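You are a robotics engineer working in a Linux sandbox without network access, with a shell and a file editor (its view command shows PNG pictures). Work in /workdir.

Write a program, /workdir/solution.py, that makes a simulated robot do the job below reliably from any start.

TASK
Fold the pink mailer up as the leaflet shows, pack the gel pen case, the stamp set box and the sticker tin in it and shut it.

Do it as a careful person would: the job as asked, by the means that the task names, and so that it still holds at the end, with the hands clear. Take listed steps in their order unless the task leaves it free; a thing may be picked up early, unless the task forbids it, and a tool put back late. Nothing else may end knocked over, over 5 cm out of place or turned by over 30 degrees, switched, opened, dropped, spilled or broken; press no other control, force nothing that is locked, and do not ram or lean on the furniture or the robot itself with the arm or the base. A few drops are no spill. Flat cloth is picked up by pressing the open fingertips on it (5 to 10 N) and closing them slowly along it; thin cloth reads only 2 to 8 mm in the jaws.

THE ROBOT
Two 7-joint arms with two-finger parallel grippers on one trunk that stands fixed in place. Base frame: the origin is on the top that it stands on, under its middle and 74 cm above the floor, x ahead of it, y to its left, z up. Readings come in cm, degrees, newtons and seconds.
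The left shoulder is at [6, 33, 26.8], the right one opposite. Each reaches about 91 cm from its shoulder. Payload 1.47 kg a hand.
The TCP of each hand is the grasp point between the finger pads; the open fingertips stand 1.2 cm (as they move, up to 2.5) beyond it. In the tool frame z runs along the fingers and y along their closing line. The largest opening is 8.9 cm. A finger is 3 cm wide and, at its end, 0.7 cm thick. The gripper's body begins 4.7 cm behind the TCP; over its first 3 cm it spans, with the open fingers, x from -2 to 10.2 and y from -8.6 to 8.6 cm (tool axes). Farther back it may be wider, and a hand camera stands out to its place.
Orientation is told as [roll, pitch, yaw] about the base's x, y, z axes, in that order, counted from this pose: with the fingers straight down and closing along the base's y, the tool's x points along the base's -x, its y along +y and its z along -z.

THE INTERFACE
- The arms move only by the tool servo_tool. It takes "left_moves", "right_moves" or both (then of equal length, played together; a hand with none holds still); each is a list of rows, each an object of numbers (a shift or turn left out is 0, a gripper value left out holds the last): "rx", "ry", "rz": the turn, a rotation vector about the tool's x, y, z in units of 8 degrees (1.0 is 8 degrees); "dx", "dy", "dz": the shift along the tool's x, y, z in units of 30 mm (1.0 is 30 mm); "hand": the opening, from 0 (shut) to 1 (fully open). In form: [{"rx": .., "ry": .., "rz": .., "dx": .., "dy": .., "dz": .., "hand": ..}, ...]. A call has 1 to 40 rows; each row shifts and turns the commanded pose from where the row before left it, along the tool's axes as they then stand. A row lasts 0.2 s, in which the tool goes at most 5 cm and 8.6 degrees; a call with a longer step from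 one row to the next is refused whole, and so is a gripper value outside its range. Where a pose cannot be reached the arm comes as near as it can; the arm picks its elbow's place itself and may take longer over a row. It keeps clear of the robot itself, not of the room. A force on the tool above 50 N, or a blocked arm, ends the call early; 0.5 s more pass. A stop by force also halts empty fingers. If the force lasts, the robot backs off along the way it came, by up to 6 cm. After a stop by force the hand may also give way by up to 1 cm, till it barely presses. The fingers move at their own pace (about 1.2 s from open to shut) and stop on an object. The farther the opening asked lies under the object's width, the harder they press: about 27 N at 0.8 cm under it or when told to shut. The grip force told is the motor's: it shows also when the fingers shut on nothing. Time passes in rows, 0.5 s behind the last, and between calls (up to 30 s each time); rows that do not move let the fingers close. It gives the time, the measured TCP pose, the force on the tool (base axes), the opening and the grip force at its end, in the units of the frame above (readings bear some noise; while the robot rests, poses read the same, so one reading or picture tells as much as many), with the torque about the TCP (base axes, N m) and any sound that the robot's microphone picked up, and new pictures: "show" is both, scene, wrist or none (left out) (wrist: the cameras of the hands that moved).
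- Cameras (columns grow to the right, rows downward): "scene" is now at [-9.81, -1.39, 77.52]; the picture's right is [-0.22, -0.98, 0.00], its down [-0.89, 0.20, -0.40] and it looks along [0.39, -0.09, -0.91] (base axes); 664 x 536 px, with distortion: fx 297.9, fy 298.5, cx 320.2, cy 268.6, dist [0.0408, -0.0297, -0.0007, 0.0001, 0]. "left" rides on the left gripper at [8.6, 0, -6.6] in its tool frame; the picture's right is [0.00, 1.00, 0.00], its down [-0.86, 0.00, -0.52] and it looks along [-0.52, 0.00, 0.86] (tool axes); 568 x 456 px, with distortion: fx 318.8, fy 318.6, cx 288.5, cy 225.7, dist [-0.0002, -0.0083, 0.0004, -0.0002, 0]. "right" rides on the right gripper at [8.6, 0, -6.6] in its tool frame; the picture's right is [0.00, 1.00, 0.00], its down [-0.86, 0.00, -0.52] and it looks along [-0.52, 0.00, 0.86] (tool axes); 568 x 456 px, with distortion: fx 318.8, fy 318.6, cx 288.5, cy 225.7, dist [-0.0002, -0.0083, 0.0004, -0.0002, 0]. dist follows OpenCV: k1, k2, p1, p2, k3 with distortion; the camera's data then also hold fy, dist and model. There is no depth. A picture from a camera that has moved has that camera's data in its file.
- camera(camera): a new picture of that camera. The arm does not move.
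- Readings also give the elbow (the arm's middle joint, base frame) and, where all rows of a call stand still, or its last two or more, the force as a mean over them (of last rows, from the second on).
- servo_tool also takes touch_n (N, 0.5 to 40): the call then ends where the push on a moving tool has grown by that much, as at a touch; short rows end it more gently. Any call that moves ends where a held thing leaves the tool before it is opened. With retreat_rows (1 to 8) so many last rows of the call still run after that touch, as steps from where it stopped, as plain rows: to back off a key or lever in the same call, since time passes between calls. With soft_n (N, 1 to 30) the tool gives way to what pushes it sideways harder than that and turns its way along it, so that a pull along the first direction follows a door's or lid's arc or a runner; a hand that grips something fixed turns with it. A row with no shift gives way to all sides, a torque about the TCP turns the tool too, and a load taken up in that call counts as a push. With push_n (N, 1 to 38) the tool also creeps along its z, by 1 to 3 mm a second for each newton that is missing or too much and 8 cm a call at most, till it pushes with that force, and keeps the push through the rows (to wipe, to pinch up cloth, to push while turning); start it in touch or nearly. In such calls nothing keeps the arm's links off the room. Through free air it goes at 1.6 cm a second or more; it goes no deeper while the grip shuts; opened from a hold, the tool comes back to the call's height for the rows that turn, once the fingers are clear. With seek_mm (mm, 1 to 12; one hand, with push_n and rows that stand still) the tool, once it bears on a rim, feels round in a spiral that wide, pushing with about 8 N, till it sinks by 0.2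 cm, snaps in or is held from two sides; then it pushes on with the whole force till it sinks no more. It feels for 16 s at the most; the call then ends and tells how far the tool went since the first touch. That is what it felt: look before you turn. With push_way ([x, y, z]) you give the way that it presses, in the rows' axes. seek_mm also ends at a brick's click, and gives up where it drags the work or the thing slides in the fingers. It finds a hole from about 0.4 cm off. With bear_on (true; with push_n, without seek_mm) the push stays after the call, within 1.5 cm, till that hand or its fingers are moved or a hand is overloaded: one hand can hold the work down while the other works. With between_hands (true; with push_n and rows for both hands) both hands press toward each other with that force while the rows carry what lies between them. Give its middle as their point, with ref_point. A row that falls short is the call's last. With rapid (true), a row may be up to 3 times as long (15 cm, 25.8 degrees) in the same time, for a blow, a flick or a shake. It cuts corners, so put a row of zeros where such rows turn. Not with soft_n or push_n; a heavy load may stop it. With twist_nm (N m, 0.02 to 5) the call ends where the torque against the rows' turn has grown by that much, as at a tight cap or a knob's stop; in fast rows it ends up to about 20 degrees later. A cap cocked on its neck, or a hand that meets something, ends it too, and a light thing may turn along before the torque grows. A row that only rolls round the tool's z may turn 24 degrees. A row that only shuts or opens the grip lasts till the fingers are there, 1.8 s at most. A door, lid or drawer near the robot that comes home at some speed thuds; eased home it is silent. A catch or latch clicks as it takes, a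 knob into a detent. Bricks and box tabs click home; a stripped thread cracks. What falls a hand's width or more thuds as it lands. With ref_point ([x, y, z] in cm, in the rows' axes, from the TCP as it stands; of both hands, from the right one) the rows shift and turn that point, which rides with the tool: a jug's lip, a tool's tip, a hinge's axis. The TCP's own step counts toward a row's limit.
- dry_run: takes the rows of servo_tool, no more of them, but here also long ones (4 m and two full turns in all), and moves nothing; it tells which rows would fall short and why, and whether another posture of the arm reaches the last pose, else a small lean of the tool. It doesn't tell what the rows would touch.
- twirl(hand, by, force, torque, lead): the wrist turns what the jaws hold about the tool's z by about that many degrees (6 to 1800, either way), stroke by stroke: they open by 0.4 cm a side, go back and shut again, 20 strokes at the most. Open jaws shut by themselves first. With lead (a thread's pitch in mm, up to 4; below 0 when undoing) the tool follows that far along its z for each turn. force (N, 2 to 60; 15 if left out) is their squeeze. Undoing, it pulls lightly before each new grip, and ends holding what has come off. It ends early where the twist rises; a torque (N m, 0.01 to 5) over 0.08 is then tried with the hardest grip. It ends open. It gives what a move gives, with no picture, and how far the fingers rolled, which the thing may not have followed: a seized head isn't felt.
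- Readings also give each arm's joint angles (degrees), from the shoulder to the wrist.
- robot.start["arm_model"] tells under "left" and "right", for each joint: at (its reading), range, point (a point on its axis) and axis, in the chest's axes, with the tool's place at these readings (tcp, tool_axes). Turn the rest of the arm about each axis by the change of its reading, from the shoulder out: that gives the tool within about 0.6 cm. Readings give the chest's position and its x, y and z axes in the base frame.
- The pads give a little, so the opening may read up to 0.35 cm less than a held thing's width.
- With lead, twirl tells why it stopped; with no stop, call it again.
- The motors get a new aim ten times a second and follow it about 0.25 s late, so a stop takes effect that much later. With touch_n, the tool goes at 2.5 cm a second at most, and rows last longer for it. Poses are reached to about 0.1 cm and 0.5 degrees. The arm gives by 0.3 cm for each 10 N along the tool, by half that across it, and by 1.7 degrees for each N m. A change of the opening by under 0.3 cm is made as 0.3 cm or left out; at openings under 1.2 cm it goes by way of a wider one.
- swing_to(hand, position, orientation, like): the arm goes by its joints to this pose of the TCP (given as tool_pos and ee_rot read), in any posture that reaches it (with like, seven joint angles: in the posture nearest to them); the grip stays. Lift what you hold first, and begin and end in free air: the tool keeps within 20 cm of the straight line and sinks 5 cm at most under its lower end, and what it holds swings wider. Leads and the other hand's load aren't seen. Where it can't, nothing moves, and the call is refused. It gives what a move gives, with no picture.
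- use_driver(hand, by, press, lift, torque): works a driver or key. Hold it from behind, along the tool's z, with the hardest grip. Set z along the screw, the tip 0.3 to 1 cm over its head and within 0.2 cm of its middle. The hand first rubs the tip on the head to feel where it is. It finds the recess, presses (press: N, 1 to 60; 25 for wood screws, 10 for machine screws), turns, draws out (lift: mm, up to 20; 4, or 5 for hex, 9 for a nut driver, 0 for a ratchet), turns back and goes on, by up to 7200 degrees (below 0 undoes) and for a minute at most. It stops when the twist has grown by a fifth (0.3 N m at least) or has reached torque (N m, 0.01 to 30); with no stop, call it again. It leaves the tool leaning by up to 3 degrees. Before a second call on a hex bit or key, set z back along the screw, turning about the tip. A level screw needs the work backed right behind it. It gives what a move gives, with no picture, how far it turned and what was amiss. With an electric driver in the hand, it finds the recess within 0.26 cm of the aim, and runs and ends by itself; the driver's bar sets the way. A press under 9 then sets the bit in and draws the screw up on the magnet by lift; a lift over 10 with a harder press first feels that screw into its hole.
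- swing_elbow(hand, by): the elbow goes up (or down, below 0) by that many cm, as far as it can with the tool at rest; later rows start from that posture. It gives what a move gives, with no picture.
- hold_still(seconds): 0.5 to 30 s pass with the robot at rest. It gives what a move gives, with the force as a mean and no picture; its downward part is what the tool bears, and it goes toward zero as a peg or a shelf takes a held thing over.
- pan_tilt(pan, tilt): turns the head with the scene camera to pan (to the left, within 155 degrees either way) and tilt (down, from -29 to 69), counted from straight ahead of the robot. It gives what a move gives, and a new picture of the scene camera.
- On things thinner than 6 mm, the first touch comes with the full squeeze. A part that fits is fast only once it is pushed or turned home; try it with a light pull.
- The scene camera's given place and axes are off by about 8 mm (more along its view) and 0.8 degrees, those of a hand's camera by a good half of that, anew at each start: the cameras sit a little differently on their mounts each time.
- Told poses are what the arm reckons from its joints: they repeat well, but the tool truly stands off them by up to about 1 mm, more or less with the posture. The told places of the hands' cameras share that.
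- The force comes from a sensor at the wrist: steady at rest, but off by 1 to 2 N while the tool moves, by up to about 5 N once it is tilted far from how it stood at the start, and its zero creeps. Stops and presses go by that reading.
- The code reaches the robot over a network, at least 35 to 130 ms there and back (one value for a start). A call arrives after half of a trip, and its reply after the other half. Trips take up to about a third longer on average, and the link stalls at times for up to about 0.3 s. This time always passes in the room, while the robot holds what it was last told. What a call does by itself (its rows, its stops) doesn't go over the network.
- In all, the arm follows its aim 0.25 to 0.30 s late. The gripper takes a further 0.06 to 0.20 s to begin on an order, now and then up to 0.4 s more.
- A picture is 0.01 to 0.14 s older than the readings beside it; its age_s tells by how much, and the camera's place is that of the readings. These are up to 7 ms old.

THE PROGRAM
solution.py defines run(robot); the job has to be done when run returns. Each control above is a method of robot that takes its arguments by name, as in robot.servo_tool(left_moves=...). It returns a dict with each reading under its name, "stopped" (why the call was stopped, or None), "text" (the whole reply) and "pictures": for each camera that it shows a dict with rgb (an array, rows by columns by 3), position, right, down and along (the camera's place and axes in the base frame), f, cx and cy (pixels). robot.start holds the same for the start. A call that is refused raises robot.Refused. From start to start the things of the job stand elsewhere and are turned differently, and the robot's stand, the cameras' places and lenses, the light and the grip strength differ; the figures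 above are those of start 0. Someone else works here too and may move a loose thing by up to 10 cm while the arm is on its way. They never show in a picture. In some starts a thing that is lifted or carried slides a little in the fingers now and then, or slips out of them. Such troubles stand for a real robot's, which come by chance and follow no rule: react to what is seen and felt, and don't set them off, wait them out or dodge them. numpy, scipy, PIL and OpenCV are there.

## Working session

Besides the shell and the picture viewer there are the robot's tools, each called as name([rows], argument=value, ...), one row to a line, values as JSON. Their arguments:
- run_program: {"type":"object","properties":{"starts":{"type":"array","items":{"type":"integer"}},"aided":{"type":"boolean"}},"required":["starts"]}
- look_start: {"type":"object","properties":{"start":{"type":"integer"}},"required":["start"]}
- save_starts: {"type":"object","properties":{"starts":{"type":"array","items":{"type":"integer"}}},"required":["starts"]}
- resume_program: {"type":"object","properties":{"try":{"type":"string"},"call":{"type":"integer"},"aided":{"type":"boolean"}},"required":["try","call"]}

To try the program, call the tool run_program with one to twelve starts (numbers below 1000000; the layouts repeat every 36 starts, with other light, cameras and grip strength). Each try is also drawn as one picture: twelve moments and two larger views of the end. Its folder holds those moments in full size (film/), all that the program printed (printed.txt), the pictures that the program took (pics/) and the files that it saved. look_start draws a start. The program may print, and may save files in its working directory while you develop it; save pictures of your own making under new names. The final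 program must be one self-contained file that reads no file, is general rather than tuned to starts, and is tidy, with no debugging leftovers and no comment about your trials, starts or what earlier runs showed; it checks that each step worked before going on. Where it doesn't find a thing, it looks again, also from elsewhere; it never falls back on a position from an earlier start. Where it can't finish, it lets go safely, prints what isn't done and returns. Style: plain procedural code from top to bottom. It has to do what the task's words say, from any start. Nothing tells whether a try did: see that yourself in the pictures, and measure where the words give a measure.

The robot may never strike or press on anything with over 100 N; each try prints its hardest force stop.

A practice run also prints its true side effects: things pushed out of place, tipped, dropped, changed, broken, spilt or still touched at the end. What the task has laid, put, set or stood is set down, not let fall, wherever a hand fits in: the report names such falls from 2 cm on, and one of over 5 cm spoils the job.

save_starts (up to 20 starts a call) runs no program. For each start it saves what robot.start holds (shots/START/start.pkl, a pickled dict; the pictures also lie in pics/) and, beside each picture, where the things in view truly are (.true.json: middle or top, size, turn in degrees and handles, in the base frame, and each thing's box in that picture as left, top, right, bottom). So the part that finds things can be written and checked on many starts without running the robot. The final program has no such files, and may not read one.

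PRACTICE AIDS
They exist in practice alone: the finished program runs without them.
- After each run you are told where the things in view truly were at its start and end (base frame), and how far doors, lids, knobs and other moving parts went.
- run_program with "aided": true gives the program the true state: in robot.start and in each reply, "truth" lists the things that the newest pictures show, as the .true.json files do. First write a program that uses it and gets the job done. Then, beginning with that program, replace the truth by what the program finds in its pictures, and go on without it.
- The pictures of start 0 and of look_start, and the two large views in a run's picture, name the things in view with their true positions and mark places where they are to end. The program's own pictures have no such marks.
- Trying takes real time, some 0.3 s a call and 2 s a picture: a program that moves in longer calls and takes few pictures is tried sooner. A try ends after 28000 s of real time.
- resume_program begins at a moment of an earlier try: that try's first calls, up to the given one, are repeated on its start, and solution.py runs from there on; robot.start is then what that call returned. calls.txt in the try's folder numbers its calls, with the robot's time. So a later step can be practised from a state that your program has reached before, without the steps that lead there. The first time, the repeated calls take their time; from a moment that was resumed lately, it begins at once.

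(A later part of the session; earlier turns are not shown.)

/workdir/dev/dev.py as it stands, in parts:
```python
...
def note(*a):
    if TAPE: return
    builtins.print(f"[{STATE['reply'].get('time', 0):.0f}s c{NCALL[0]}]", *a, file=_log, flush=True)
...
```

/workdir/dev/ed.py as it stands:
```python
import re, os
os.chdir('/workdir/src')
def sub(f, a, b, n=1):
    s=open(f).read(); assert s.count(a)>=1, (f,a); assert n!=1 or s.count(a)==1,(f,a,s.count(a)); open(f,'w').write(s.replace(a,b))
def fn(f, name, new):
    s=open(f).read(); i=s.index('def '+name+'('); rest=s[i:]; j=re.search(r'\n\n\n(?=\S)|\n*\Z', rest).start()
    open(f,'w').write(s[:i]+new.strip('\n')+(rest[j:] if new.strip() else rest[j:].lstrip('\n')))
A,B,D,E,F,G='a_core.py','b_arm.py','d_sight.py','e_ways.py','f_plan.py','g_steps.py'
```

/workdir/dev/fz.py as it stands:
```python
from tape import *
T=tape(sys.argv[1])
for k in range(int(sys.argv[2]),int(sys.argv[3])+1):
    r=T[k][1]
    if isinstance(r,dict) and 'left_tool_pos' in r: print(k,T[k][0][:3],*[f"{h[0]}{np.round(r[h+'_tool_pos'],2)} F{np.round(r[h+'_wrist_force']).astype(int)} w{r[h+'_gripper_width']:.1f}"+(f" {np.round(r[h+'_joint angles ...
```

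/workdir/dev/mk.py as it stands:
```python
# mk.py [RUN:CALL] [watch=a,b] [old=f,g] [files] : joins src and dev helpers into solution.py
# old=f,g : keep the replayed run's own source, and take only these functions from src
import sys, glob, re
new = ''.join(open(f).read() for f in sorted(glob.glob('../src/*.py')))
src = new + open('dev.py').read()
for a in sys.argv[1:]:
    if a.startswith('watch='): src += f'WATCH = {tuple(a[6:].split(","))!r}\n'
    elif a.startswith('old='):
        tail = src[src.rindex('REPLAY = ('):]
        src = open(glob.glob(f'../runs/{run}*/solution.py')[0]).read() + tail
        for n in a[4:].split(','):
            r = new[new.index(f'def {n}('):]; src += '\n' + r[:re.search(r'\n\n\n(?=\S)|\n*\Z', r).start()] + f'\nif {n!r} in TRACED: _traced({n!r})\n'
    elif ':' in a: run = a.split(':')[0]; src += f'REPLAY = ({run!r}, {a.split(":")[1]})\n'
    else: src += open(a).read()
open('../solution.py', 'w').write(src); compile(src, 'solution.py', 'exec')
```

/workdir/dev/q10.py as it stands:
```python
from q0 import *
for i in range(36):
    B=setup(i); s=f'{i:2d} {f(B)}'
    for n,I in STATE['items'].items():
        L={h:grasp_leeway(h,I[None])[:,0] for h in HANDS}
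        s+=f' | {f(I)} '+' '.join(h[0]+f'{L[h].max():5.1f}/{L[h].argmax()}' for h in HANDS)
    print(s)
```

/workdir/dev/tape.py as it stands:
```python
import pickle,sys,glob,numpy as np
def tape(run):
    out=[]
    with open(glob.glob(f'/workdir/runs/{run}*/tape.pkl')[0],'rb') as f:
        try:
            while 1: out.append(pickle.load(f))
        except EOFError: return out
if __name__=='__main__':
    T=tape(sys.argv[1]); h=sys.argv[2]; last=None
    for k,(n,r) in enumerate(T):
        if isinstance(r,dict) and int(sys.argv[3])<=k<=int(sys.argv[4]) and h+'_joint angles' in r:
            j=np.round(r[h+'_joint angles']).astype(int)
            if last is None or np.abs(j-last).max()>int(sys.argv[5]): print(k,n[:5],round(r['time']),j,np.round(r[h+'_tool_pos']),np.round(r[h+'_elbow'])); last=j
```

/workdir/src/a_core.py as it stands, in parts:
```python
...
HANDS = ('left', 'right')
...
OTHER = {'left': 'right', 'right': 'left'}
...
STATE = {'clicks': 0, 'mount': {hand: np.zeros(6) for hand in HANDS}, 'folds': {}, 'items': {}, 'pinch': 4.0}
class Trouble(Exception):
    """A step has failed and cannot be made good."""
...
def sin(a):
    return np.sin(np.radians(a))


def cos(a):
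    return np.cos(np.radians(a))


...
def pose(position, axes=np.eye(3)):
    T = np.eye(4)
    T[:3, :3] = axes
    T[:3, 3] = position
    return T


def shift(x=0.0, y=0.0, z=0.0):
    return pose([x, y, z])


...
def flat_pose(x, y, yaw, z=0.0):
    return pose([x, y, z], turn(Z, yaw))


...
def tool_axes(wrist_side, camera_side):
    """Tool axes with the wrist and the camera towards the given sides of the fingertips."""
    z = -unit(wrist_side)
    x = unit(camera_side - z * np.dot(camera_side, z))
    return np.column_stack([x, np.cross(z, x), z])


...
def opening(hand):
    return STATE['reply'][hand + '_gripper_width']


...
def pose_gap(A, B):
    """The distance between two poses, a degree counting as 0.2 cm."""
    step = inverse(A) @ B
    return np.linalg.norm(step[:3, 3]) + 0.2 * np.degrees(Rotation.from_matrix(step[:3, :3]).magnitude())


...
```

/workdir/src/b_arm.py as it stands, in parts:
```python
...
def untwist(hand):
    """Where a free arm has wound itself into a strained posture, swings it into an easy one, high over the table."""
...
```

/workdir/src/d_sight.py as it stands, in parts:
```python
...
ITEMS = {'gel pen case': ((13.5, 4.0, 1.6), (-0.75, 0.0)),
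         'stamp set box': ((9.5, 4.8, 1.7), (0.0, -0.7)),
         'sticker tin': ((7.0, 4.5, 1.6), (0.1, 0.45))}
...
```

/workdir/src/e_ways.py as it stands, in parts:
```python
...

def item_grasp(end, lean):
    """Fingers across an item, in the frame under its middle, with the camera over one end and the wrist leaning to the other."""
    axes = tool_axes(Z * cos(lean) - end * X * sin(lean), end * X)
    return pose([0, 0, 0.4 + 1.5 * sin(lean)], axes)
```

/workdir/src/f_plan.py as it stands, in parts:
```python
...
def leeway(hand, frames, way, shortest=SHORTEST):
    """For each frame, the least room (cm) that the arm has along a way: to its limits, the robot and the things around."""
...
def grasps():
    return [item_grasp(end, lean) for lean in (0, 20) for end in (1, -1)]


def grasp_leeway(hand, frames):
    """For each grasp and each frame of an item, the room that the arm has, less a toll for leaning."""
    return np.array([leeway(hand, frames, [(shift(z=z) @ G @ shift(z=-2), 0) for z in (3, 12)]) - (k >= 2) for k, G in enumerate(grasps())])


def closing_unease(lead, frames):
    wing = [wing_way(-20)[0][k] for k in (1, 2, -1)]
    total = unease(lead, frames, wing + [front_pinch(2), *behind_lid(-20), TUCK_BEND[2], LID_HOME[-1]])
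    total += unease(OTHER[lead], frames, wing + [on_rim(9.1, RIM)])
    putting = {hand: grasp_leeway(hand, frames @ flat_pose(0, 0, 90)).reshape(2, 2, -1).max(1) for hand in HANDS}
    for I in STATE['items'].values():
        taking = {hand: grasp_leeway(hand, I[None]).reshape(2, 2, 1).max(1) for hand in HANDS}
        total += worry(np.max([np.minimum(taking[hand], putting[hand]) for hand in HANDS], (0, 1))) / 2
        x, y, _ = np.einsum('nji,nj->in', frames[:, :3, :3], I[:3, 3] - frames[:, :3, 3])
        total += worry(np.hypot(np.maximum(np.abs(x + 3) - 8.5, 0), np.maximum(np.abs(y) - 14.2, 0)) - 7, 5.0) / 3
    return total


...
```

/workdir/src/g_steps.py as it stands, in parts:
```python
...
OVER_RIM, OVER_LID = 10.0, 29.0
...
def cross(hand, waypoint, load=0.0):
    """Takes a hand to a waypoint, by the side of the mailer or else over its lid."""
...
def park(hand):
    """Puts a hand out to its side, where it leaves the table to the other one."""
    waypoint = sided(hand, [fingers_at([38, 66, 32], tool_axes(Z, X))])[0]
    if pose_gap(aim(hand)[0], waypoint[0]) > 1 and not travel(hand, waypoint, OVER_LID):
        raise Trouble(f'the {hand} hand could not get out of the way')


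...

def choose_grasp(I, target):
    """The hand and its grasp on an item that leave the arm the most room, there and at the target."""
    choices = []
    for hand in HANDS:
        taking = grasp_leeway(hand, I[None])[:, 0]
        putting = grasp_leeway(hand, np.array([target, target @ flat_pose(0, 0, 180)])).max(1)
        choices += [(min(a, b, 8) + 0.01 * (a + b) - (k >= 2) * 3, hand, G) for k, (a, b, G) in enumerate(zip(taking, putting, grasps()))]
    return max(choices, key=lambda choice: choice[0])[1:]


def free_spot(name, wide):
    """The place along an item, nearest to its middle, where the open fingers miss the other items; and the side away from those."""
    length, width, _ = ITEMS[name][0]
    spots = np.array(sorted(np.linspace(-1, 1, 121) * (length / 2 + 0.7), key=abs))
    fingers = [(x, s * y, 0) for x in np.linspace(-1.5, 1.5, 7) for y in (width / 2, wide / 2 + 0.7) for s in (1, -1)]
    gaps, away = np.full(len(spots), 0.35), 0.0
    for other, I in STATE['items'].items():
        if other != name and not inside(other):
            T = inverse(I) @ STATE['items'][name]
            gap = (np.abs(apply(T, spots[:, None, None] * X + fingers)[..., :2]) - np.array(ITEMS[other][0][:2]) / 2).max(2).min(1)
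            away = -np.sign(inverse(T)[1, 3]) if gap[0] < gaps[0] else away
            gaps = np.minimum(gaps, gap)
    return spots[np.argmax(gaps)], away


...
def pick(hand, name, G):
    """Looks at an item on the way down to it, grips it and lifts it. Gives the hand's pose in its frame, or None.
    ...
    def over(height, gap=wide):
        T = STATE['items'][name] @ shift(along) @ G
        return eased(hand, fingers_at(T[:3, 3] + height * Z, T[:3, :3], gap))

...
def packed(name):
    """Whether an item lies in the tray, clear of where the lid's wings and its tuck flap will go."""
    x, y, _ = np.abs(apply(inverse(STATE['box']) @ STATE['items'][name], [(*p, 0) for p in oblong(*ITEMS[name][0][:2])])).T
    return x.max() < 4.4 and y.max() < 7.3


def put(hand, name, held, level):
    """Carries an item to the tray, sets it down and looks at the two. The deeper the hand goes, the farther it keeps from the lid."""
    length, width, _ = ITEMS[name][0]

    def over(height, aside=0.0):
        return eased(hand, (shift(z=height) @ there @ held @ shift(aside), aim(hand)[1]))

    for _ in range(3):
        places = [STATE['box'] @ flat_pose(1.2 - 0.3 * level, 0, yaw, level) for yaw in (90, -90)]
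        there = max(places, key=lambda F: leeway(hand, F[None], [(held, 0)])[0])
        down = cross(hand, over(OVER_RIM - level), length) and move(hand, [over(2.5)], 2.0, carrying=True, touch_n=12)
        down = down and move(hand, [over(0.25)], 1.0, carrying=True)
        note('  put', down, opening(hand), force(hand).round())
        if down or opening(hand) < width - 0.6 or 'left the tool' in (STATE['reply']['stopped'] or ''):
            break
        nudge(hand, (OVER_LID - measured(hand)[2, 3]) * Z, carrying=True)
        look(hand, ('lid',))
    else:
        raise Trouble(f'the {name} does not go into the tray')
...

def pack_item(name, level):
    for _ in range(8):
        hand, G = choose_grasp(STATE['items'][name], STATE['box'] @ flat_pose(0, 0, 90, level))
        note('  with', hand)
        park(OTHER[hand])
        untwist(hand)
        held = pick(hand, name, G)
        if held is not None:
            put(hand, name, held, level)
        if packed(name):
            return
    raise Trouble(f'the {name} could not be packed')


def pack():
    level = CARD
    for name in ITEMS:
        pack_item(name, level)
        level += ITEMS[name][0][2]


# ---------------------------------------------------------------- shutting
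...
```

```bash
cd /workdir/dev; cat > /tmp/e.py <<'E'
exec(open('/workdir/dev/ed.py').read())
fn(E,'item_grasp','''
def item_grasp(end, lean, back):
    """Fingers across an item, in the frame under its middle, with the camera over one end and the wrist leaning to the other."""
    axes = tool_axes(Z * cos(lean) - end * X * sin(lean), end * X)
    return pose([-end * back, 0, 0.4 + 1.5 * sin(lean)], axes)


GRASPS = [item_grasp(end, lean, back) for lean, back in ((0, 0.0), (20, 0.0), (20, 2.4)) for end in (1, -1)]
''')
fn(F,'grasps','')
fn(F,'grasp_leeway','''
def grasp_leeway(hand, frames):
    """For each grasp and each frame of an item, the room that the arm has, less a toll for the less plain grasps."""
    return np.array([leeway(hand, frames, [(shift(z=z) @ G @ shift(z=-2), 0) for z in (3, 12)]) - 0.7 * (k // 2) for k, G in enumerate(GRASPS)])
''')
sub(F,".reshape(2, 2, -1).max(1) for hand in HANDS}",".reshape(-1, 2, len(frames)).max(1) for hand in HANDS}")
sub(F,".reshape(2, 2, 1).max(1)",".reshape(-1, 2, 1).max(1)")
fn(G,'choose_grasp','''
def rate_grasps(I, target):
    """For each hand and each grasp on an item, the room that the arm has, there and at the target."""
    rooms = {}
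    for hand in HANDS:
        taking = grasp_leeway(hand, I[None])[:, 0]
        putting = grasp_leeway(hand, np.array([target, target @ flat_pose(0, 0, 180)])).max(1)
        rooms.update({(hand, k): min(a, b) + 0.01 * (a + b) - 0.6 * (k // 2) for k, (a, b) in enumerate(zip(taking, putting))})
    return rooms
''')
sub(G,'''def free_spot(name, wide):
    """The place along an item, nearest to its middle, where the open fingers miss the other items; and the side away from those."""
    length, width, _ = ITEMS[name][0]
    spots = np.array(sorted(np.linspace(-1, 1, 121) * (length / 2 + 0.7), key=abs))''','''def free_spot(name, wide, wanted):
    """How far along an item from the wanted place the open fingers miss the other items; and the side away from those."""
    length, width, _ = ITEMS[name][0]
    spots = np.array(sorted(np.linspace(-1, 1, 121) * (length / 2 + 0.7), key=lambda spot: abs(spot - wanted)))''')
sub(G,"return spots[np.argmax(gaps)], away","return spots[np.argmax(gaps)] - wanted, away")
sub(G,"free_spot(name, wide)\n","free_spot(name, wide, G[0, 3])\n")
fn(G,'pack_item','''
def pack_item(name, level):
    """Picks an item and puts it into the tray until it lies there well. A grasp that fails loses favour."""
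    failed = []
    for _ in range(8):
        before = STATE['items'][name]
        rooms = rate_grasps(before, STATE['box'] @ flat_pose(0, 0, 90, level))
        hand, k = max(rooms, key=lambda choice: rooms[choice] - 1.5 * failed.count(choice))
        note('  with', hand, k, round(rooms[hand, k], 1))
        park(OTHER[hand])
        untwist(hand)
        held = pick(hand, name, GRASPS[k])
        if held is not None:
            put(hand, name, held, level)
        elif pose_gap(before, STATE['items'][name]) < 2 and opening(hand) > 0:
            failed.append((hand, k))
            park(hand)
        if packed(name):
            return
    raise Trouble(f'the {name} could not be packed')
''')
sub(G," and opening(hand) > 0:\n            failed",":\n            failed")
sub(G,"down = cross(hand, over(OVER_RIM - level), length)","down = cross(hand, over(OVER_RIM - level), length + 2 * abs(held[0, 3]))")
E
python3 /tmp/e.py; grep -n "grasps()\|choose_grasp" ../src/*.py; python3 q10.py | grep -E "^ ?(4|9|13|19|20|21|22|26|27|30) "; grep -n "pack_item gel" ../runs/086_start21/log.txt; grep -c . ../runs/086_start21/calls.txt; sed -n 193,197p ../runs/086_start21/calls.txt;  python3 fz.py 086_start21 26 42; sed -n 1,22p ../runs/086_start21/log.txt | cut -c1-200
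```

```text
 4 ( 26 -30   4) | ( 18  19  37) l  1.1/5 r  2.9/3 | ( 24  12  37) l  3.2/0 r  3.2/0 | ( 28   5  37) l  3.2/0 r  3.2/0
 9 ( 40 -24   7) | ( 18  20  -2) l  2.0/5 r  2.0/5 | ( 17  11  -2) l  3.2/0 r  3.2/0 | ( 17   3  -2) l  3.2/0 r  3.2/0
13 ( 20 -22  -2) | ( 11  14  97) l -1.0/2 r  2.3/4 | ( 19  15  97) l  2.2/2 r  3.2/1 | ( 28  16  97) l  3.2/0 r  3.2/0
19 ( 44 -57  -3) | ( 35 -27 -117) l  3.0/2 r  3.2/0 | ( 27 -23 -117) l  3.2/0 r  3.0/2 | ( 20 -19 -117) l  2.3/4 r  0.5/2
20 ( 30 -26  22) | ( 24  30  -2) l -0.8/3 r -0.1/0 | ( 23  21  -2) l  2.5/3 r  3.1/0 | ( 23  13  -2) l  3.2/0 r  3.2/0
21 ( 26 -21 -28) | (  6  17  91) l -2.4/4 r -1.0/4 | ( 14  18  91) l  0.6/4 r  1.3/4 | ( 23  18  91) l  3.0/2 r  3.2/0
22 ( 24 -16  31) | ( 26  13 -168) l  3.2/0 r  3.2/0 | ( 24  22 -168) l  3.0/2 r  3.2/0 | ( 23  30 -168) l  0.1/4 r -1.0/1
26 ( 28 -27  39) | ( 24  16 167) l  3.2/0 r  3.2/0 | ( 26  24 167) l  1.1/1 r  3.2/1 | ( 28  32 167) l  1.0/1 r -0.0/0
27 ( 33 -27  -8) | ( 26  15 -86) l  3.2/0 r  3.2/0 | ( 17  14 -86) l  1.7/3 r  3.0/3 | (  8  13 -86) l -0.9/0 r  1.5/3
30 ( 35 -51 -31) | ( 18 -22 -175) l  0.7/4 r  0.7/4 | ( 17 -13 -175) l  3.2/0 r  3.0/2 | ( 16  -5 -175) l  3.2/0 r  3.2/0
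58:[348s c195] == pack_item gel pen case
213
193 345.3 s camera
194 346.9 s servo_tool
195 348.2 s servo_tool
196 356.0 s servo_tool
197 364.3 s servo_tool
26 ser l[ 25.13 -14.73   2.49] F[1 2 6] w0.0 r[ 32.39 -28.    14.43] F[0 0 0] w8.9
27 ser l[ 25.12 -14.71   2.39] F[ 1  3 14] w0.0 r[ 32.39 -27.99  14.44] F[0 0 0] w8.9
28 ser l[ 25.12 -14.71   2.36] F[ 0  5 26] w0.0 r[ 32.38 -28.    14.44] F[0 0 0] w8.9
29 ser l[ 25.11 -14.7    2.35] F[ 1  5 31] w0.0 r[ 32.39 -27.99  14.45] F[0 0 0] w8.9
30 ser l[ 25.11 -14.69   2.35] F[ 1  2 31] w0.0 r[ 32.38 -27.99  14.45] F[0 0 0] w8.9
32 ser l[ 25.11 -14.69   2.35] F[ 1  2 32] w0.0 r[ 33.58 -24.05   1.72] F[0 0 0] w8.9
33 ser l[ 25.11 -14.69   2.35] F[ 1  2 31] w0.0 r[ 33.56 -24.03   1.64] F[0 0 0] w8.9
34 ser l[ 25.11 -14.69   2.35] F[ 1  2 31] w0.0 r[ 33.57 -24.03   1.49] F[0 0 0] w8.9
35 ser l[ 25.11 -14.69   2.35] F[ 1  2 31] w0.0 r[ 33.61 -24.01   1.45] F[0 0 1] w8.9
36 ser l[ 25.11 -14.69   2.35] F[ 1  2 31] w0.0 r[ 33.69 -24.06   1.35] F[ 0 -1  4] w8.9
37 ser l[ 25.11 -14.69   2.35] F[ 1  2 31] w0.0 r[ 33.3  -23.69   1.33] F[ 5 -6  9] w8.9
38 ser l[ 25.11 -14.69   2.35] F[ 1  2 31] w0.0 r[ 33.27 -23.66   1.32] F[11 -9  8] w8.9
39 ser l[ 25.03 -14.65   2.46] F[1 3 6] w0.0 r[ 33.2  -23.69   1.35] F[0 0 0] w8.9
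40 ser l[ 25.03 -14.57  13.34] F[2 0 1] w0.0 r[ 33.19 -23.69   1.35] F[0 0 0] w8.9
41 ser l[ 25.04 -14.6   13.32] F[2 0 1] w0.0 r[ 33.2  -23.69   1.35] F[0 0 0] w8.9
42 ser l[ 25.04 -14.6   13.32] F[2 0 1] w0.0 r[ 33.18 -23.71  10.37] F[0 0 0] w8.9
[11s c5] survey [0.36, 0.61, 0.43]
[18s c9] survey [0.36, 0.61, 0.43]
[27s c13] survey [0.61, 0.61, 0.43]
[27s c13] == drag
[27s c13] lead right 0 [array([ 25., -21., -28.])] None
[36s c17] look r ok 0.91 moved(-0.1 -0.0 0) | true (0.3 0.1 z0.2 y-0 t0)
[40s c19] look l ok 0.85 moved(-0.1 -0.4 -0) | true (0.4 0.5 z0.2 y0 t0)
[43s c21] look l ok 0.91 moved(0.5 0.3 0) | true (-0.2 0.2 z0.2 y0 t0)
[43s c21] calibrated 3 0.89 {'left': array([-0.2,  0.2, -0.2, -0. , -0.2, -0.3]), 'right': array([-0.1, -0.4,  0.2,  0.1,  0.2,  0.1])}
[43s c21] == raise_front right
[43s c21]   pin 0 18 0.0 -1.0
[51s c24] look r ok 0.87 moved(-0.3 0.0 -0) | true (0.2 -0.1 z0.2 y0 t0)
[59s c31] look r ok 0.82 moved(-0.0 0.0 0) | true (0.2 -0.1 z0.2 y-0 t0)
[68s c39] stopped: stopped in row 2 (left hand): the force on the tool passed its limit at 50 N (the readings are from after the stop); the commanded pose is now the measured one
[79s c45] look r ok 0.91 moved(0.2 -0.3 -1) front=3 | true (-0.2 -0.0 z0.2 y1 t0) front=0
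[79s c45] == drag
[79s c45] lead right 0 [array([ 26., -21., -29.])] None
[82s c49] look r ok 0.92 moved(-0.0 -0.0 -0) front=2 | true (-0.2 0.0 z0.2 y1 t0) front=0
[86s c51] look l ok 0.83 moved(-0.0 0.1 0) front=-0 | true (-0.2 -0.1 z0.2 y1 t0)
[90s c53] look l ok 0.91 moved(-0.0 -0.0 0) front=0 | true (-0.2 -0.0 z0.2 y0 t0) front=0
[90s c53] calibrated 3 0.89 {'left': array([-0.2,  0.2, -0.2, -0. , -0.4, -0.2]), 'right': array([-0.1, -0.4,  0.2,  0.1,  0.2,  0.1])}
[90s c53] == raise_front right
```

```bash
cd /workdir/dev; python3 mk.py
```

```text
(no output)
```

run_program(starts=[21,16,24,25,26,27], aided=true)

```text
start 21: the program ran to its end; ended at 576 s after 284 calls; force stops 0; side effects: none; picture: runs/091_start21/film.png
truly, at the start (base frame, cm): pink mailer middle [25.7, -21.1, 0.2], turned 62.0 degrees; gel pen case middle [5.8, 17.4, 1.4], turned 91.0 degrees; pink mailer inside top [25.3, -20.9, 0.3], turned 62.0 degrees; stamp set box middle [14.3, 17.6, 1.5], turned 91.0 degrees; sticker tin middle [22.8, 17.8, 1.4], turned 91.0 degrees; pink mailer right inner wall middle [35.1, -3.2, 0.2], turned to 0.0 degrees (shut 90.0, open 0.0); pink mailer front wall middle [33.7, -25.3, 0.2], turned to 0.0 degrees (shut 90.0, open 0.0); pink mailer right front ear middle [39.1, -14.8, 0.2], turned to -0.0 degrees (shut 90.0, open 0.0); pink mailer right wall top middle [33.4, -6.4, 0.2], turned to 0.0 degrees (shut 90.0, open 0.0); pink mailer left front ear middle [28.1, -35.7, 0.2], turned to -0.0 degrees (shut 90.0, open 0.0); pink mailer right outer wall middle [31.7, -9.6, 0.2], turned to -0.0 degrees (shut 90.0, open 0.0); pink mailer left outer wall middle [19.6, -32.5, 0.2], turned to -0.0 degrees (shut 90.0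, open 0.0); order board middle [14.3, 17.6, 0.3], turned 91.0 degrees; pink mailer right back ear middle [23.2, -6.5, 0.2], turned to 0.0 degrees (shut 90.0, open 0.0); pink mailer back wall middle [17.6, -16.8, 0.2], turned to -0.0 degrees (shut 90.0, open 0.0); pink mailer left wall top middle [17.9, -35.8, 0.2], turned to 0.0 degrees (shut 90.0, open 0.0)
truly, at the end (base frame, cm): pink mailer middle [33.0, -29.6, 0.2], turned 92.0 degrees; pink mailer inside top [32.6, -29.7, 0.3], turned 92.0 degrees; stamp set box middle [34.2, -29.5, 2.8], turned -88.0 degrees; sticker tin middle [33.0, -30.2, 4.4], turned 92.0 degrees; pink mailer right wall top middle [32.7, -20.4, 6.9], turned to 88.0 degrees (shut 90.0, open 0.0); pink mailer right lid wing middle [32.5, -21.4, 4.3], turned to 94.3 degrees (shut 90.0, open 0.0); pink mailer right inner wall middle [32.8, -20.8, 3.6], turned to 91.4 degrees (shut 90.0, open 0.0); pink mailer right outer wall middle [32.7, -20.0, 3.5], turned to 89.6 degrees (shut 90.0, open 0.0); pink mailer lid middle [32.8, -29.7, 6.8], turned to 91.3 degrees (shut 90.0, open 0.0); pink mailer tuck flap middle [38.4, -29.5, 3.7], turned to 88.3 degrees (shut 90.0, open 0.0); pink mailer front wall middle [38.7, -29.5, 3.5], turned to 90.6 degrees (shut 90.0, open 0.0); pink mailer back wall middle [27.2, -29.8, 3.5], turned to 89.4 degrees (shut 90.0, open 0.0); pink mailer left wall top middle [33.3, -38.9, 6.9], turned to 84.1 degrees (shut 90.0, open 0.0); pink mailer left outer wall middle [33.3, -39.2, 3.5], turned to 89.6 degrees (shut 90.0, open 0.0); pink mailer left lid wing middle [33.0, -37.8, 4.3], turned to 97.9 degrees (shut 90.0, open 0.0); pink mailer left inner wall middle [33.3, -38.5, 3.6], turned to 95.3 degrees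 (shut 90.0, open 0.0)
truly, parts that move: pink mailer right inner wall turns from 90 (shut) to 0 (open) degrees: 0 at the start, 0 to 108.6 on the way, 91.4 at the end; pink mailer front wall turns from 90 (shut) to 0 (open) degrees: 0 at the start, -42.1 to 91.1 on the way, 90.6 at the end; pink mailer right front ear turns from 90 (shut) to 0 (open) degrees: -0 at the start, -0 to 165.3 on the way, 89.5 at the end; pink mailer right wall top turns from 90 (shut) to 0 (open) degrees: 0 at the start, 0 to 88.8 on the way, 88 at the end; pink mailer left front ear turns from 90 (shut) to 0 (open) degrees: -0 at the start, -0 to 161.7 on the way, 89.5 at the end; pink mailer right outer wall turns from 90 (shut) to 0 (open) degrees: -0 at the start, -1 to 90.4 on the way, 89.6 at the end; pink mailer left outer wall turns from 90 (shut) to 0 (open) degrees: -0 at the start, -1.3 to 90.3 on the way, 89.6 at the end; pink mailer right back ear turns from 90 (shut) to 0 (open) degrees: 0 at the start, 0 to 158.3 on the way, 89.5 at the end
Done: the mailer is folded, packed and shut.

start 16: the program ran to its end; ended at 577 s after 301 calls; force stops 0; side effects: none; picture: runs/091_start16/film.png
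truly, at the start (base frame, cm): pink mailer middle [28.4, -55.3, 0.2], turned 82.0 degrees; gel pen case middle [26.4, -6.5, 1.4], turned -4.0 degrees; pink mailer inside top [28.0, -55.2, 0.3], turned 82.0 degrees; stamp set box middle [25.8, -14.9, 1.5], turned -4.0 degrees; sticker tin middle [25.1, -23.4, 1.4], turned -4.0 degrees; pink mailer front wall middle [37.4, -56.5, 0.2], turned to 0.0 degrees (shut 90.0, open 0.0); pink mailer right front ear middle [38.8, -44.8, 0.2], turned to -0.0 degrees (shut 90.0, open 0.0); pink mailer right outer wall middle [30.1, -42.4, 0.2], turned to -0.0 degrees (shut 90.0, open 0.0); order board middle [25.8, -14.9, 0.3], turned -4.0 degrees; pink mailer right wall top middle [30.6, -38.8, 0.2], turned to 0.0 degrees (shut 90.0, open 0.0); pink mailer left front ear middle [35.7, -68.2, 0.2], turned to -0.0 degrees (shut 90.0, open 0.0); pink mailer right inner wall middle [31.1, -35.2, 0.2], turned to 0.0 degrees (shut 90.0, open 0.0); pink mailer left outer wall middle [26.6, -68.1, 0.2], turned to -0.0 degrees (shut 90.0, open 0.0); burnisher middle [41.5, 19.0, 1.2], turned 94.0 degrees; pink mailer left wall top middle [26.1, -71.8, 0.2], turned to 0.0 degrees (shut 90.0, open 0.0); pink mailer left inner wall middle [25.6, -75.3, 0.2], turned to 0.0 degrees (shut 90.0, open 0.0)
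truly, at the end (base frame, cm): pink mailer middle [41.4, -47.6, 0.2], turned 99.0 degrees; gel pen case middle [42.3, -47.4, 1.1], turned 99.0 degrees; pink mailer inside top [41.0, -47.6, 0.3], turned 99.0 degrees; stamp set box middle [41.8, -47.7, 2.8], turned 99.0 degrees; sticker tin middle [41.4, -48.0, 4.4], turned 99.0 degrees; pink mailer right wall top middle [39.9, -38.4, 6.9], turned to 89.4 degrees (shut 90.0, open 0.0); pink mailer right lid wing middle [39.9, -39.5, 4.2], turned to 95.9 degrees (shut 90.0, open 0.0); pink mailer left wall top middle [42.8, -56.7, 6.9], turned to 86.5 degrees (shut 90.0, open 0.0); pink mailer right outer wall middle [39.8, -38.1, 3.5], turned to 89.6 degrees (shut 90.0, open 0.0); pink mailer right inner wall middle [40.0, -38.8, 3.6], turned to 90.0 degrees (shut 90.0, open 0.0); pink mailer lid middle [41.2, -47.6, 6.7], turned to 91.5 degrees (shut 90.0, open 0.0); pink mailer left outer wall middle [42.9, -57.1, 3.5], turned to 89.6 degrees (shut 90.0, open 0.0); pink mailer left inner wall middle [42.7, -56.4, 3.6], turned to 92.8 degrees (shut 90.0, open 0.0); pink mailer left lid wing middle [42.4, -55.6, 4.2], turned to 97.6 degrees (shut 90.0, open 0.0); pink mailer left front ear middle [45.9, -56.2, 3.4], turned to 89.5 degrees (shut 90.0, open 0.0); pink mailer left back ear middle [39.7, -57.2, 3.4], turned to 89.5 degrees (shut 90.0, open 0.0)
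truly, parts that move: pink mailer front wall turns from 90 (shut) to 0 (open) degrees: 0 at the start, -43.9 to 91.1 on the way, 90.2 at the end; pink mailer right front ear turns from 90 (shut) to 0 (open) degrees: -0 at the start, -0 to 163 on the way, 89.5 at the end; pink mailer right outer wall turns from 90 (shut) to 0 (open) degrees: -0 at the start, -1.4 to 90.4 on the way, 89.6 at the end; pink mailer right wall top turns from 90 (shut) to 0 (open) degrees: 0 at the start, 0 to 90.5 on the way, 89.4 at the end; pink mailer left front ear turns from 90 (shut) to 0 (open) degrees: -0 at the start, -0 to 159.1 on the way, 89.5 at the end; pink mailer right inner wall turns from 90 (shut) to 0 (open) degrees: 0 at the start, 0 to 108.8 on the way, 90 at the end; pink mailer left outer wall turns from 90 (shut) to 0 (open) degrees: -0 at the start, -1.5 to 90.3 on the way, 89.6 at the end; pink mailer left wall top turns from 90 (shut) to 0 (open) degrees: 0 at the start, 0 to 88.4 on the way, 86.5 at the end
Done: the mailer is folded, packed and shut.

start 24: the program ran to its end; ended at 513 s after 267 calls; force stops 0; side effects: none; picture: runs/091_start24/film.png
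truly, at the start (base frame, cm): pink mailer middle [28.1, -29.4, 0.2], turned 121.0 degrees; gel pen case middle [37.7, 8.0, 1.4], turned -112.0 degrees; pink mailer inside top [27.8, -29.6, 0.3], turned 121.0 degrees; stamp set box middle [29.8, 11.1, 1.5], turned -112.0 degrees; sticker tin middle [21.9, 14.3, 1.4], turned -112.0 degrees; pink mailer front wall middle [35.8, -24.6, 0.2], turned to 0.0 degrees (shut 90.0, open 0.0); pink mailer left front ear middle [41.9, -34.8, 0.2], turned to -0.0 degrees (shut 90.0, open 0.0); order board middle [29.8, 11.1, 0.3], turned -112.0 degrees; pink mailer left outer wall middle [34.9, -40.4, 0.2], turned to -0.0 degrees (shut 90.0, open 0.0); pink mailer right front ear middle [29.6, -14.6, 0.2], turned to -0.0 degrees (shut 90.0, open 0.0); pink mailer left wall top middle [36.8, -43.6, 0.2], turned to 0.0 degrees (shut 90.0, open 0.0); pink mailer right outer wall middle [21.3, -18.3, 0.2], turned to -0.0 degrees (shut 90.0, open 0.0); pink mailer back wall middle [20.3, -34.1, 0.2], turned to -0.0 degrees (shut 90.0, open 0.0); pink mailer left inner wall middle [38.7, -46.7, 0.2], turned to 0.0 degrees (shut 90.0, open 0.0); pink mailer left back ear middle [26.6, -44.1, 0.2], turned to 0.0 degrees (shut 90.0, open 0.0); pink mailer right wall top middle [19.4, -15.2, 0.2], turned to 0.0 degrees (shut 90.0, open 0.0)
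truly, at the end (base frame, cm): pink mailer middle [43.2, -30.1, 0.2], turned 90.0 degrees; gel pen case middle [44.5, -30.2, 1.1], turned -91.0 degrees; stamp set box middle [43.7, -30.1, 2.8], turned -91.0 degrees; sticker tin middle [43.2, -29.5, 4.4], turned 90.0 degrees; pink mailer right wall top middle [43.2, -20.8, 6.9], turned to 88.0 degrees (shut 90.0, open 0.0); pink mailer right lid wing middle [43.0, -21.8, 4.2], turned to 94.1 degrees (shut 90.0, open 0.0); pink mailer lid middle [43.1, -30.1, 6.7], turned to 91.5 degrees (shut 90.0, open 0.0); pink mailer right inner wall middle [43.2, -21.2, 3.6], turned to 91.3 degrees (shut 90.0, open 0.0); pink mailer right outer wall middle [43.2, -20.5, 3.5], turned to 89.6 degrees (shut 90.0, open 0.0); pink mailer left wall top middle [43.1, -39.4, 6.9], turned to 85.3 degrees (shut 90.0, open 0.0); pink mailer tuck flap middle [48.6, -30.1, 3.5], turned to 88.1 degrees (shut 90.0, open 0.0); pink mailer front wall middle [48.9, -30.1, 3.5], turned to 89.9 degrees (shut 90.0, open 0.0); pink mailer back wall middle [37.4, -30.0, 3.5], turned to 90.5 degrees (shut 90.0, open 0.0); pink mailer left outer wall middle [43.1, -39.7, 3.5], turned to 89.6 degrees (shut 90.0, open 0.0); pink mailer left lid wing middle [42.9, -38.2, 4.2], turned to 97.7 degrees (shut 90.0, open 0.0); pink mailer left inner wall middle [43.1, -39.0, 3.6], turned to 94.1 degrees (shut 90.0, open 0.0)
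truly, parts that move: pink mailer front wall turns from 90 (shut) to 0 (open) degrees: 0 at the start, -44.2 to 91 on the way, 89.9 at the end; pink mailer left front ear turns from 90 (shut) to 0 (open) degrees: -0 at the start, -0 to 164 on the way, 89.5 at the end; pink mailer left outer wall turns from 90 (shut) to 0 (open) degrees: -0 at the start, -1.5 to 90.3 on the way, 89.6 at the end; pink mailer right front ear turns from 90 (shut) to 0 (open) degrees: -0 at the start, -0 to 165.7 on the way, 89.5 at the end; pink mailer left wall top turns from 90 (shut) to 0 (open) degrees: 0 at the start, -0.1 to 87.2 on the way, 85.3 at the end; pink mailer right outer wall turns from 90 (shut) to 0 (open) degrees: -0 at the start, -1.5 to 90.4 on the way, 89.6 at the end; pink mailer back wall turns from 90 (shut) to 0 (open) degrees: -0 at the start, -0 to 137 on the way, 90.5 at the end; pink mailer left inner wall turns from 90 (shut) to 0 (open) degrees: 0 at the start, 0 to 108.8 on the way, 94.1 at the end
Done: the mailer is folded, packed and shut.

start 25: the program ran to its end; ended at 491 s after 273 calls; force stops 0; side effects: none; picture: runs/091_start25/film.png
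truly, at the start (base frame, cm): pink mailer middle [31.4, -20.0, 0.2], turned 94.0 degrees; gel pen case middle [14.9, 6.6, 1.4], turned 123.0 degrees; pink mailer inside top [31.0, -20.0, 0.3], turned 94.0 degrees; stamp set box middle [22.0, 11.2, 1.5], turned 123.0 degrees; sticker tin middle [29.1, 15.9, 1.4], turned 123.0 degrees; pink mailer front wall middle [40.4, -19.4, 0.2], turned to 0.0 degrees (shut 90.0, open 0.0); pink mailer left front ear middle [41.1, -31.2, 0.2], turned to -0.0 degrees (shut 90.0, open 0.0); pink mailer left outer wall middle [32.2, -32.9, 0.2], turned to -0.0 degrees (shut 90.0, open 0.0); pink mailer right inner wall middle [30.0, 0.2, 0.2], turned to 0.0 degrees (shut 90.0, open 0.0); pink mailer left wall top middle [32.5, -36.6, 0.2], turned to 0.0 degrees (shut 90.0, open 0.0); pink mailer right wall top middle [30.3, -3.4, 0.2], turned to 0.0 degrees (shut 90.0, open 0.0); pink mailer right front ear middle [39.5, -7.6, 0.2], turned to -0.0 degrees (shut 90.0, open 0.0); pink mailer left inner wall middle [32.7, -40.2, 0.2], turned to 0.0 degrees (shut 90.0, open 0.0); pink mailer back wall middle [22.3, -20.6, 0.2], turned to -0.0 degrees (shut 90.0, open 0.0); order board middle [22.0, 11.2, 0.3], turned 123.0 degrees; pink mailer left back ear middle [23.2, -32.4, 0.2], turned to 0.0 degrees (shut 90.0, open 0.0)
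truly, at the end (base frame, cm): pink mailer middle [38.6, -25.4, 0.2], turned 88.0 degrees; pink mailer inside top [38.2, -25.3, 0.3], turned 88.0 degrees; stamp set box middle [39.2, -25.4, 2.8], turned 88.0 degrees; sticker tin middle [38.6, -25.5, 4.4], turned 88.0 degrees; pink mailer right wall top middle [38.9, -16.1, 6.9], turned to 89.2 degrees (shut 90.0, open 0.0); pink mailer right lid wing middle [38.7, -17.2, 4.2], turned to 95.9 degrees (shut 90.0, open 0.0); pink mailer right outer wall middle [38.9, -15.8, 3.5], turned to 89.6 degrees (shut 90.0, open 0.0); pink mailer right inner wall middle [38.9, -16.5, 3.6], turned to 90.2 degrees (shut 90.0, open 0.0); pink mailer lid middle [38.4, -25.4, 6.7], turned to 91.5 degrees (shut 90.0, open 0.0); pink mailer back wall middle [32.8, -25.2, 3.5], turned to 90.0 degrees (shut 90.0, open 0.0); pink mailer tuck flap middle [44.0, -25.6, 3.6], turned to 88.1 degrees (shut 90.0, open 0.0); pink mailer left wall top middle [38.2, -34.6, 6.9], turned to 87.6 degrees (shut 90.0, open 0.0); pink mailer front wall middle [44.3, -25.6, 3.5], turned to 90.4 degrees (shut 90.0, open 0.0); pink mailer left outer wall middle [38.2, -35.0, 3.5], turned to 89.6 degrees (shut 90.0, open 0.0); pink mailer left lid wing middle [38.1, -33.4, 4.3], turned to 99.1 degrees (shut 90.0, open 0.0); pink mailer left inner wall middle [38.2, -34.2, 3.6], turned to 91.8 degrees (shut 90.0, open 0.0)
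truly, parts that move: pink mailer front wall turns from 90 (shut) to 0 (open) degrees: 0 at the start, -44 to 91.1 on the way, 90.4 at the end; pink mailer left front ear turns from 90 (shut) to 0 (open) degrees: -0 at the start, -0 to 157.3 on the way, 89.5 at the end; pink mailer left outer wall turns from 90 (shut) to 0 (open) degrees: -0 at the start, -1.7 to 90.3 on the way, 89.6 at the end; pink mailer right inner wall turns from 90 (shut) to 0 (open) degrees: 0 at the start, 0 to 109.4 on the way, 90.2 at the end; pink mailer left wall top turns from 90 (shut) to 0 (open) degrees: 0 at the start, 0 to 89.4 on the way, 87.6 at the end; pink mailer right wall top turns from 90 (shut) to 0 (open) degrees: 0 at the start, 0 to 90.1 on the way, 89.2 at the end; pink mailer right front ear turns from 90 (shut) to 0 (open) degrees: -0 at the start, -0 to 163.6 on the way, 89.5 at the end; pink mailer left inner wall turns from 90 (shut) to 0 (open) degrees: 0 at the start, 0 to 106.2 on the way, 91.8 at the end
Done: the mailer is folded, packed and shut.

start 26: the program ran to its end; ended at 525 s after 283 calls; force stops 0; side effects: none; picture: runs/091_start26/film.png
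truly, at the start (base frame, cm): pink mailer middle [27.7, -27.2, 0.2], turned 129.0 degrees; gel pen case middle [24.1, 15.6, 1.4], turned 167.0 degrees; pink mailer inside top [27.4, -27.5, 0.3], turned 129.0 degrees; stamp set box middle [26.0, 23.9, 1.5], turned 167.0 degrees; sticker tin middle [27.9, 32.2, 1.4], turned 167.0 degrees; order board middle [26.0, 23.9, 0.3], turned 167.0 degrees; pink mailer front wall middle [34.8, -21.5, 0.2], turned to 0.0 degrees (shut 90.0, open 0.0); pink mailer right front ear middle [27.3, -12.4, 0.2], turned to -0.0 degrees (shut 90.0, open 0.0); pink mailer left front ear middle [42.1, -30.8, 0.2], turned to -0.0 degrees (shut 90.0, open 0.0); pink mailer right outer wall middle [19.6, -17.1, 0.2], turned to -0.0 degrees (shut 90.0, open 0.0); pink mailer right wall top middle [17.3, -14.3, 0.2], turned to 0.0 degrees (shut 90.0, open 0.0); pink mailer left outer wall middle [35.9, -37.3, 0.2], turned to -0.0 degrees (shut 90.0, open 0.0); pink mailer right inner wall middle [15.0, -11.5, 0.2], turned to 0.0 degrees (shut 90.0, open 0.0); pink mailer back wall middle [20.6, -33.0, 0.2], turned to -0.0 degrees (shut 90.0, open 0.0); pink mailer right back ear middle [13.3, -23.7, 0.2], turned to 0.0 degrees (shut 90.0, open 0.0); pink mailer left wall top middle [38.2, -40.2, 0.2], turned to 0.0 degrees (shut 90.0, open 0.0)
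truly, at the end (base frame, cm): pink mailer middle [37.5, -25.2, 0.2], turned 86.0 degrees; gel pen case middle [38.9, -25.4, 1.1], turned 86.0 degrees; pink mailer inside top [37.1, -25.2, 0.3], turned 86.0 degrees; stamp set box middle [38.2, -25.1, 2.8], turned 86.0 degrees; sticker tin middle [37.5, -25.6, 4.4], turned 87.0 degrees; pink mailer right wall top middle [38.2, -16.0, 6.9], turned to 87.1 degrees (shut 90.0, open 0.0); pink mailer right lid wing middle [37.9, -16.9, 4.3], turned to 93.8 degrees (shut 90.0, open 0.0); pink mailer right inner wall middle [38.1, -16.4, 3.6], turned to 92.3 degrees (shut 90.0, open 0.0); pink mailer right outer wall middle [38.2, -15.6, 3.5], turned to 89.6 degrees (shut 90.0, open 0.0); pink mailer lid middle [37.3, -25.2, 6.8], turned to 91.4 degrees (shut 90.0, open 0.0); pink mailer tuck flap middle [42.9, -25.6, 3.7], turned to 88.2 degrees (shut 90.0, open 0.0); pink mailer back wall middle [31.8, -24.9, 3.5], turned to 89.5 degrees (shut 90.0, open 0.0); pink mailer left wall top middle [36.9, -34.5, 6.9], turned to 85.4 degrees (shut 90.0, open 0.0); pink mailer front wall middle [43.3, -25.6, 3.5], turned to 90.5 degrees (shut 90.0, open 0.0); pink mailer left outer wall middle [36.9, -34.8, 3.5], turned to 89.6 degrees (shut 90.0, open 0.0); pink mailer left lid wing middle [36.8, -33.3, 4.3], turned to 98.4 degrees (shut 90.0, open 0.0)
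truly, parts that move: pink mailer front wall turns from 90 (shut) to 0 (open) degrees: 0 at the start, -42 to 91.1 on the way, 90.5 at the end; pink mailer right front ear turns from 90 (shut) to 0 (open) degrees: -0 at the start, -0 to 165.9 on the way, 89.5 at the end; pink mailer left front ear turns from 90 (shut) to 0 (open) degrees: -0 at the start, -0 to 158 on the way, 89.5 at the end; pink mailer right outer wall turns from 90 (shut) to 0 (open) degrees: -0 at the start, -1.5 to 90.4 on the way, 89.6 at the end; pink mailer right wall top turns from 90 (shut) to 0 (open) degrees: 0 at the start, 0 to 87.4 on the way, 87.1 at the end; pink mailer left outer wall turns from 90 (shut) to 0 (open) degrees: -0 at the start, -1.5 to 90.3 on the way, 89.6 at the end; pink mailer right inner wall turns from 90 (shut) to 0 (open) degrees: 0 at the start, 0 to 107.6 on the way, 92.3 at the end; pink mailer back wall turns from 90 (shut) to 0 (open) degrees: -0 at the start, -0 to 136.9 on the way, 89.5 at the end
Done: the mailer is folded, packed and shut.

start 27: the program ran to its end; ended at 509 s after 270 calls; force stops 0; side effects: none; picture: runs/091_start27/film.png
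truly, at the start (base frame, cm): pink mailer middle [33.1, -27.4, 0.2], turned 82.0 degrees; gel pen case middle [25.5, 14.7, 1.4], turned -86.0 degrees; pink mailer inside top [32.7, -27.4, 0.3], turned 82.0 degrees; stamp set box middle [17.0, 14.1, 1.5], turned -86.0 degrees; sticker tin middle [8.5, 13.4, 1.4], turned -86.0 degrees; pink mailer front wall middle [42.1, -28.8, 0.2], turned to -0.0 degrees (shut 90.0, open 0.0); pink mailer left front ear middle [40.3, -40.4, 0.2], turned to -0.0 degrees (shut 90.0, open 0.0); pink mailer left outer wall middle [31.2, -40.2, 0.2], turned to -0.0 degrees (shut 90.0, open 0.0); pink mailer left wall top middle [30.7, -43.9, 0.2], turned to 0.0 degrees (shut 90.0, open 0.0); pink mailer right inner wall middle [36.1, -7.4, 0.2], turned to 0.0 degrees (shut 90.0, open 0.0); pink mailer back wall middle [24.1, -26.1, 0.2], turned to -0.0 degrees (shut 90.0, open 0.0); pink mailer left back ear middle [22.5, -37.8, 0.2], turned to 0.0 degrees (shut 90.0, open 0.0); pink mailer left inner wall middle [30.2, -47.5, 0.2], turned to 0.0 degrees (shut 90.0, open 0.0); pink mailer right front ear middle [43.7, -17.1, 0.2], turned to -0.0 degrees (shut 90.0, open 0.0); pink mailer right wall top middle [35.6, -11.0, 0.2], turned to 0.0 degrees (shut 90.0, open 0.0); pink mailer right outer wall middle [35.0, -14.6, 0.2], turned to -0.0 degrees (shut 90.0, open 0.0)
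truly, at the end (base frame, cm): pink mailer middle [37.2, -25.1, 0.2], turned 88.0 degrees; gel pen case middle [38.3, -25.3, 1.1], turned -92.0 degrees; stamp set box middle [37.8, -24.8, 2.8], turned -91.0 degrees; sticker tin middle [37.1, -24.7, 4.4], turned 89.0 degrees; pink mailer right wall top middle [37.5, -15.8, 6.9], turned to 90.5 degrees (shut 90.0, open 0.0); pink mailer right lid wing middle [37.2, -16.9, 4.3], turned to 96.3 degrees (shut 90.0, open 0.0); pink mailer lid middle [37.0, -25.1, 6.8], turned to 91.2 degrees (shut 90.0, open 0.0); pink mailer right outer wall middle [37.5, -15.5, 3.5], turned to 89.6 degrees (shut 90.0, open 0.0); pink mailer right inner wall middle [37.5, -16.2, 3.6], turned to 88.9 degrees (shut 90.0, open 0.0); pink mailer left wall top middle [37.0, -34.4, 6.9], turned to 83.4 degrees (shut 90.0, open 0.0); pink mailer tuck flap middle [42.6, -25.3, 3.7], turned to 88.4 degrees (shut 90.0, open 0.0); pink mailer front wall middle [43.0, -25.3, 3.5], turned to 90.1 degrees (shut 90.0, open 0.0); pink mailer back wall middle [31.4, -25.0, 3.5], turned to 89.5 degrees (shut 90.0, open 0.0); pink mailer left outer wall middle [37.0, -34.7, 3.5], turned to 89.6 degrees (shut 90.0, open 0.0); pink mailer left lid wing middle [36.8, -33.2, 4.3], turned to 97.3 degrees (shut 90.0, open 0.0); pink mailer left inner wall middle [37.0, -34.0, 3.6], turned to 95.9 degrees (shut 90.0, open 0.0)
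truly, parts that move: pink mailer front wall turns from 90 (shut) to 0 (open) degrees: -0 at the start, -42 to 90.8 on the way, 90.1 at the end; pink mailer left front ear turns from 90 (shut) to 0 (open) degrees: -0 at the start, -0 to 158.6 on the way, 89.5 at the end; pink mailer left outer wall turns from 90 (shut) to 0 (open) degrees: -0 at the start, -1.5 to 90.3 on the way, 89.6 at the end; pink mailer left wall top turns from 90 (shut) to 0 (open) degrees: 0 at the start, 0 to 86.7 on the way, 83.4 at the end; pink mailer right inner wall turns from 90 (shut) to 0 (open) degrees: 0 at the start, 0 to 109.1 on the way, 88.9 at the end; pink mailer back wall turns from 90 (shut) to 0 (open) degrees: -0 at the start, -0 to 136.8 on the way, 89.5 at the end; pink mailer left back ear turns from 90 (shut) to 0 (open) degrees: 0 at the start, -0.3 to 156.6 on the way, 89.5 at the end; pink mailer left inner wall turns from 90 (shut) to 0 (open) degrees: 0 at the start, 0 to 109.6 on the way, 95.9 at the end
Done: the mailer is folded, packed and shut.
```

```bash
cd /workdir/dev; python3 sm.py 091
```

```text
# 091_start16 [577s c301] Done: the mailer is folded, packed and shut.
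   [40s c16] short: left 2.9 [ 54.5  51.4  36.9  54.4 -26.5  52.5  -5.2] row 13 (row 13: the arm would meet the other arm
   [40s c17] swing refused left it found no way there; nothing moved
      pressed 12 10 -0.25 0.89 (-0.1 0.0 z0.2 y1 t0)
   [349s c192]   item not seen 0.08
   [576s c300] short: left 3.3 [ 69.2  57.9 -17.2  39.6  22.5  65.2 156.1] ["left joints allow a turn about the tool's z of: [340.0, -20.0]"]
   [577s c301] short: right 5.9 [-54.1  69.7  -2.8  22.1  29.2 131.8 -54.4] row 1 (row 1: the arm is stretched
# 091_start21 [573s c282] Done: the mailer is folded, packed and shut.
   [38s c19] look l ok 0.86 moved(-0.1 -0.4 -0) | true (0.4 0.5 z0.2 y0 t0)
      pressed 11 12 0.09 1.25 (-0.4 0.0 z0.2 y0 t0)
   [284s c150] grip stopped stopped in row 1 (left hand): the held thing left the tool
   [318s c169] short: right 5.0 [ 40.9  -9.2  45.2 142.5  17.5  25.9 -13.5] row 24 (row 24: the arm would meet the other arm
   [320s c170] short: right 13.4 [ 43.8 -21.1  39.  129.   20.7  49.8 -15.4] row 6 (row 6: the arm would meet the other arm
   [320s c171] swing refused right it found no way there; nothing moved
   [337s c173] short: right 9.4 [  45.4   12.    39.9  115.3   -9.4   55.6 -165.7] row 36 (row 36: the arm would meet the other arm
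   [338s c174] short: right 9.7 [  45.    11.1   40.1  114.7   -8.6   56.9 -166.2] row 1 (row 1: the arm would meet the other arm
   [338s c174] no posture right [ 5.6 17.6 29. ]
   [339s c175] short: right 109.2 [  45.1   11.1   40.1  114.6   -8.6   56.9 -166.2] row 1 (row 1: the arm would meet the other arm
   [355s c181]   item not seen 0.05
# 091_start24 [510s c265] Done: the mailer is folded, packed and shut.
      pressed 12 10 -0.11 0.87 (-0.2 0.1 z0.2 y1 t0)
   [309s c163]   item not seen 0.13
   [510s c265] stopped: stopped in row 3 (left hand): the held thing left the tool
# 091_start25 [488s c271] Done: the mailer is folded, packed and shut.
      pressed 10 8 0.07 0.95 (-0.2 -0.0 z0.2 y0 t0)
   [300s c170]   item not seen 0.16
# 091_start26 [522s c281] Done: the mailer is folded, packed and shut.
      pressed 10 12 0.08 1.13 (-0.0 0.0 z0.2 y-0 t0)
   [321s c178]   item not seen 0.43
   [323s c180]   item not seen 0.18
# 091_start27 [506s c268] Done: the mailer is folded, packed and shut.
   [36s c17] look l ok 0.97 moved(0.5 0.4 0) | true (-0.1 -0.7 z0.2 y0 t0)
      pressed 12 13 0.01 1.07 (-0.1 -0.1 z0.2 y-0 t0)
   [304s c168]   item not seen 0.22
   [506s c268] stopped: stopped in row 3 (left hand): the held thing left the tool
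```

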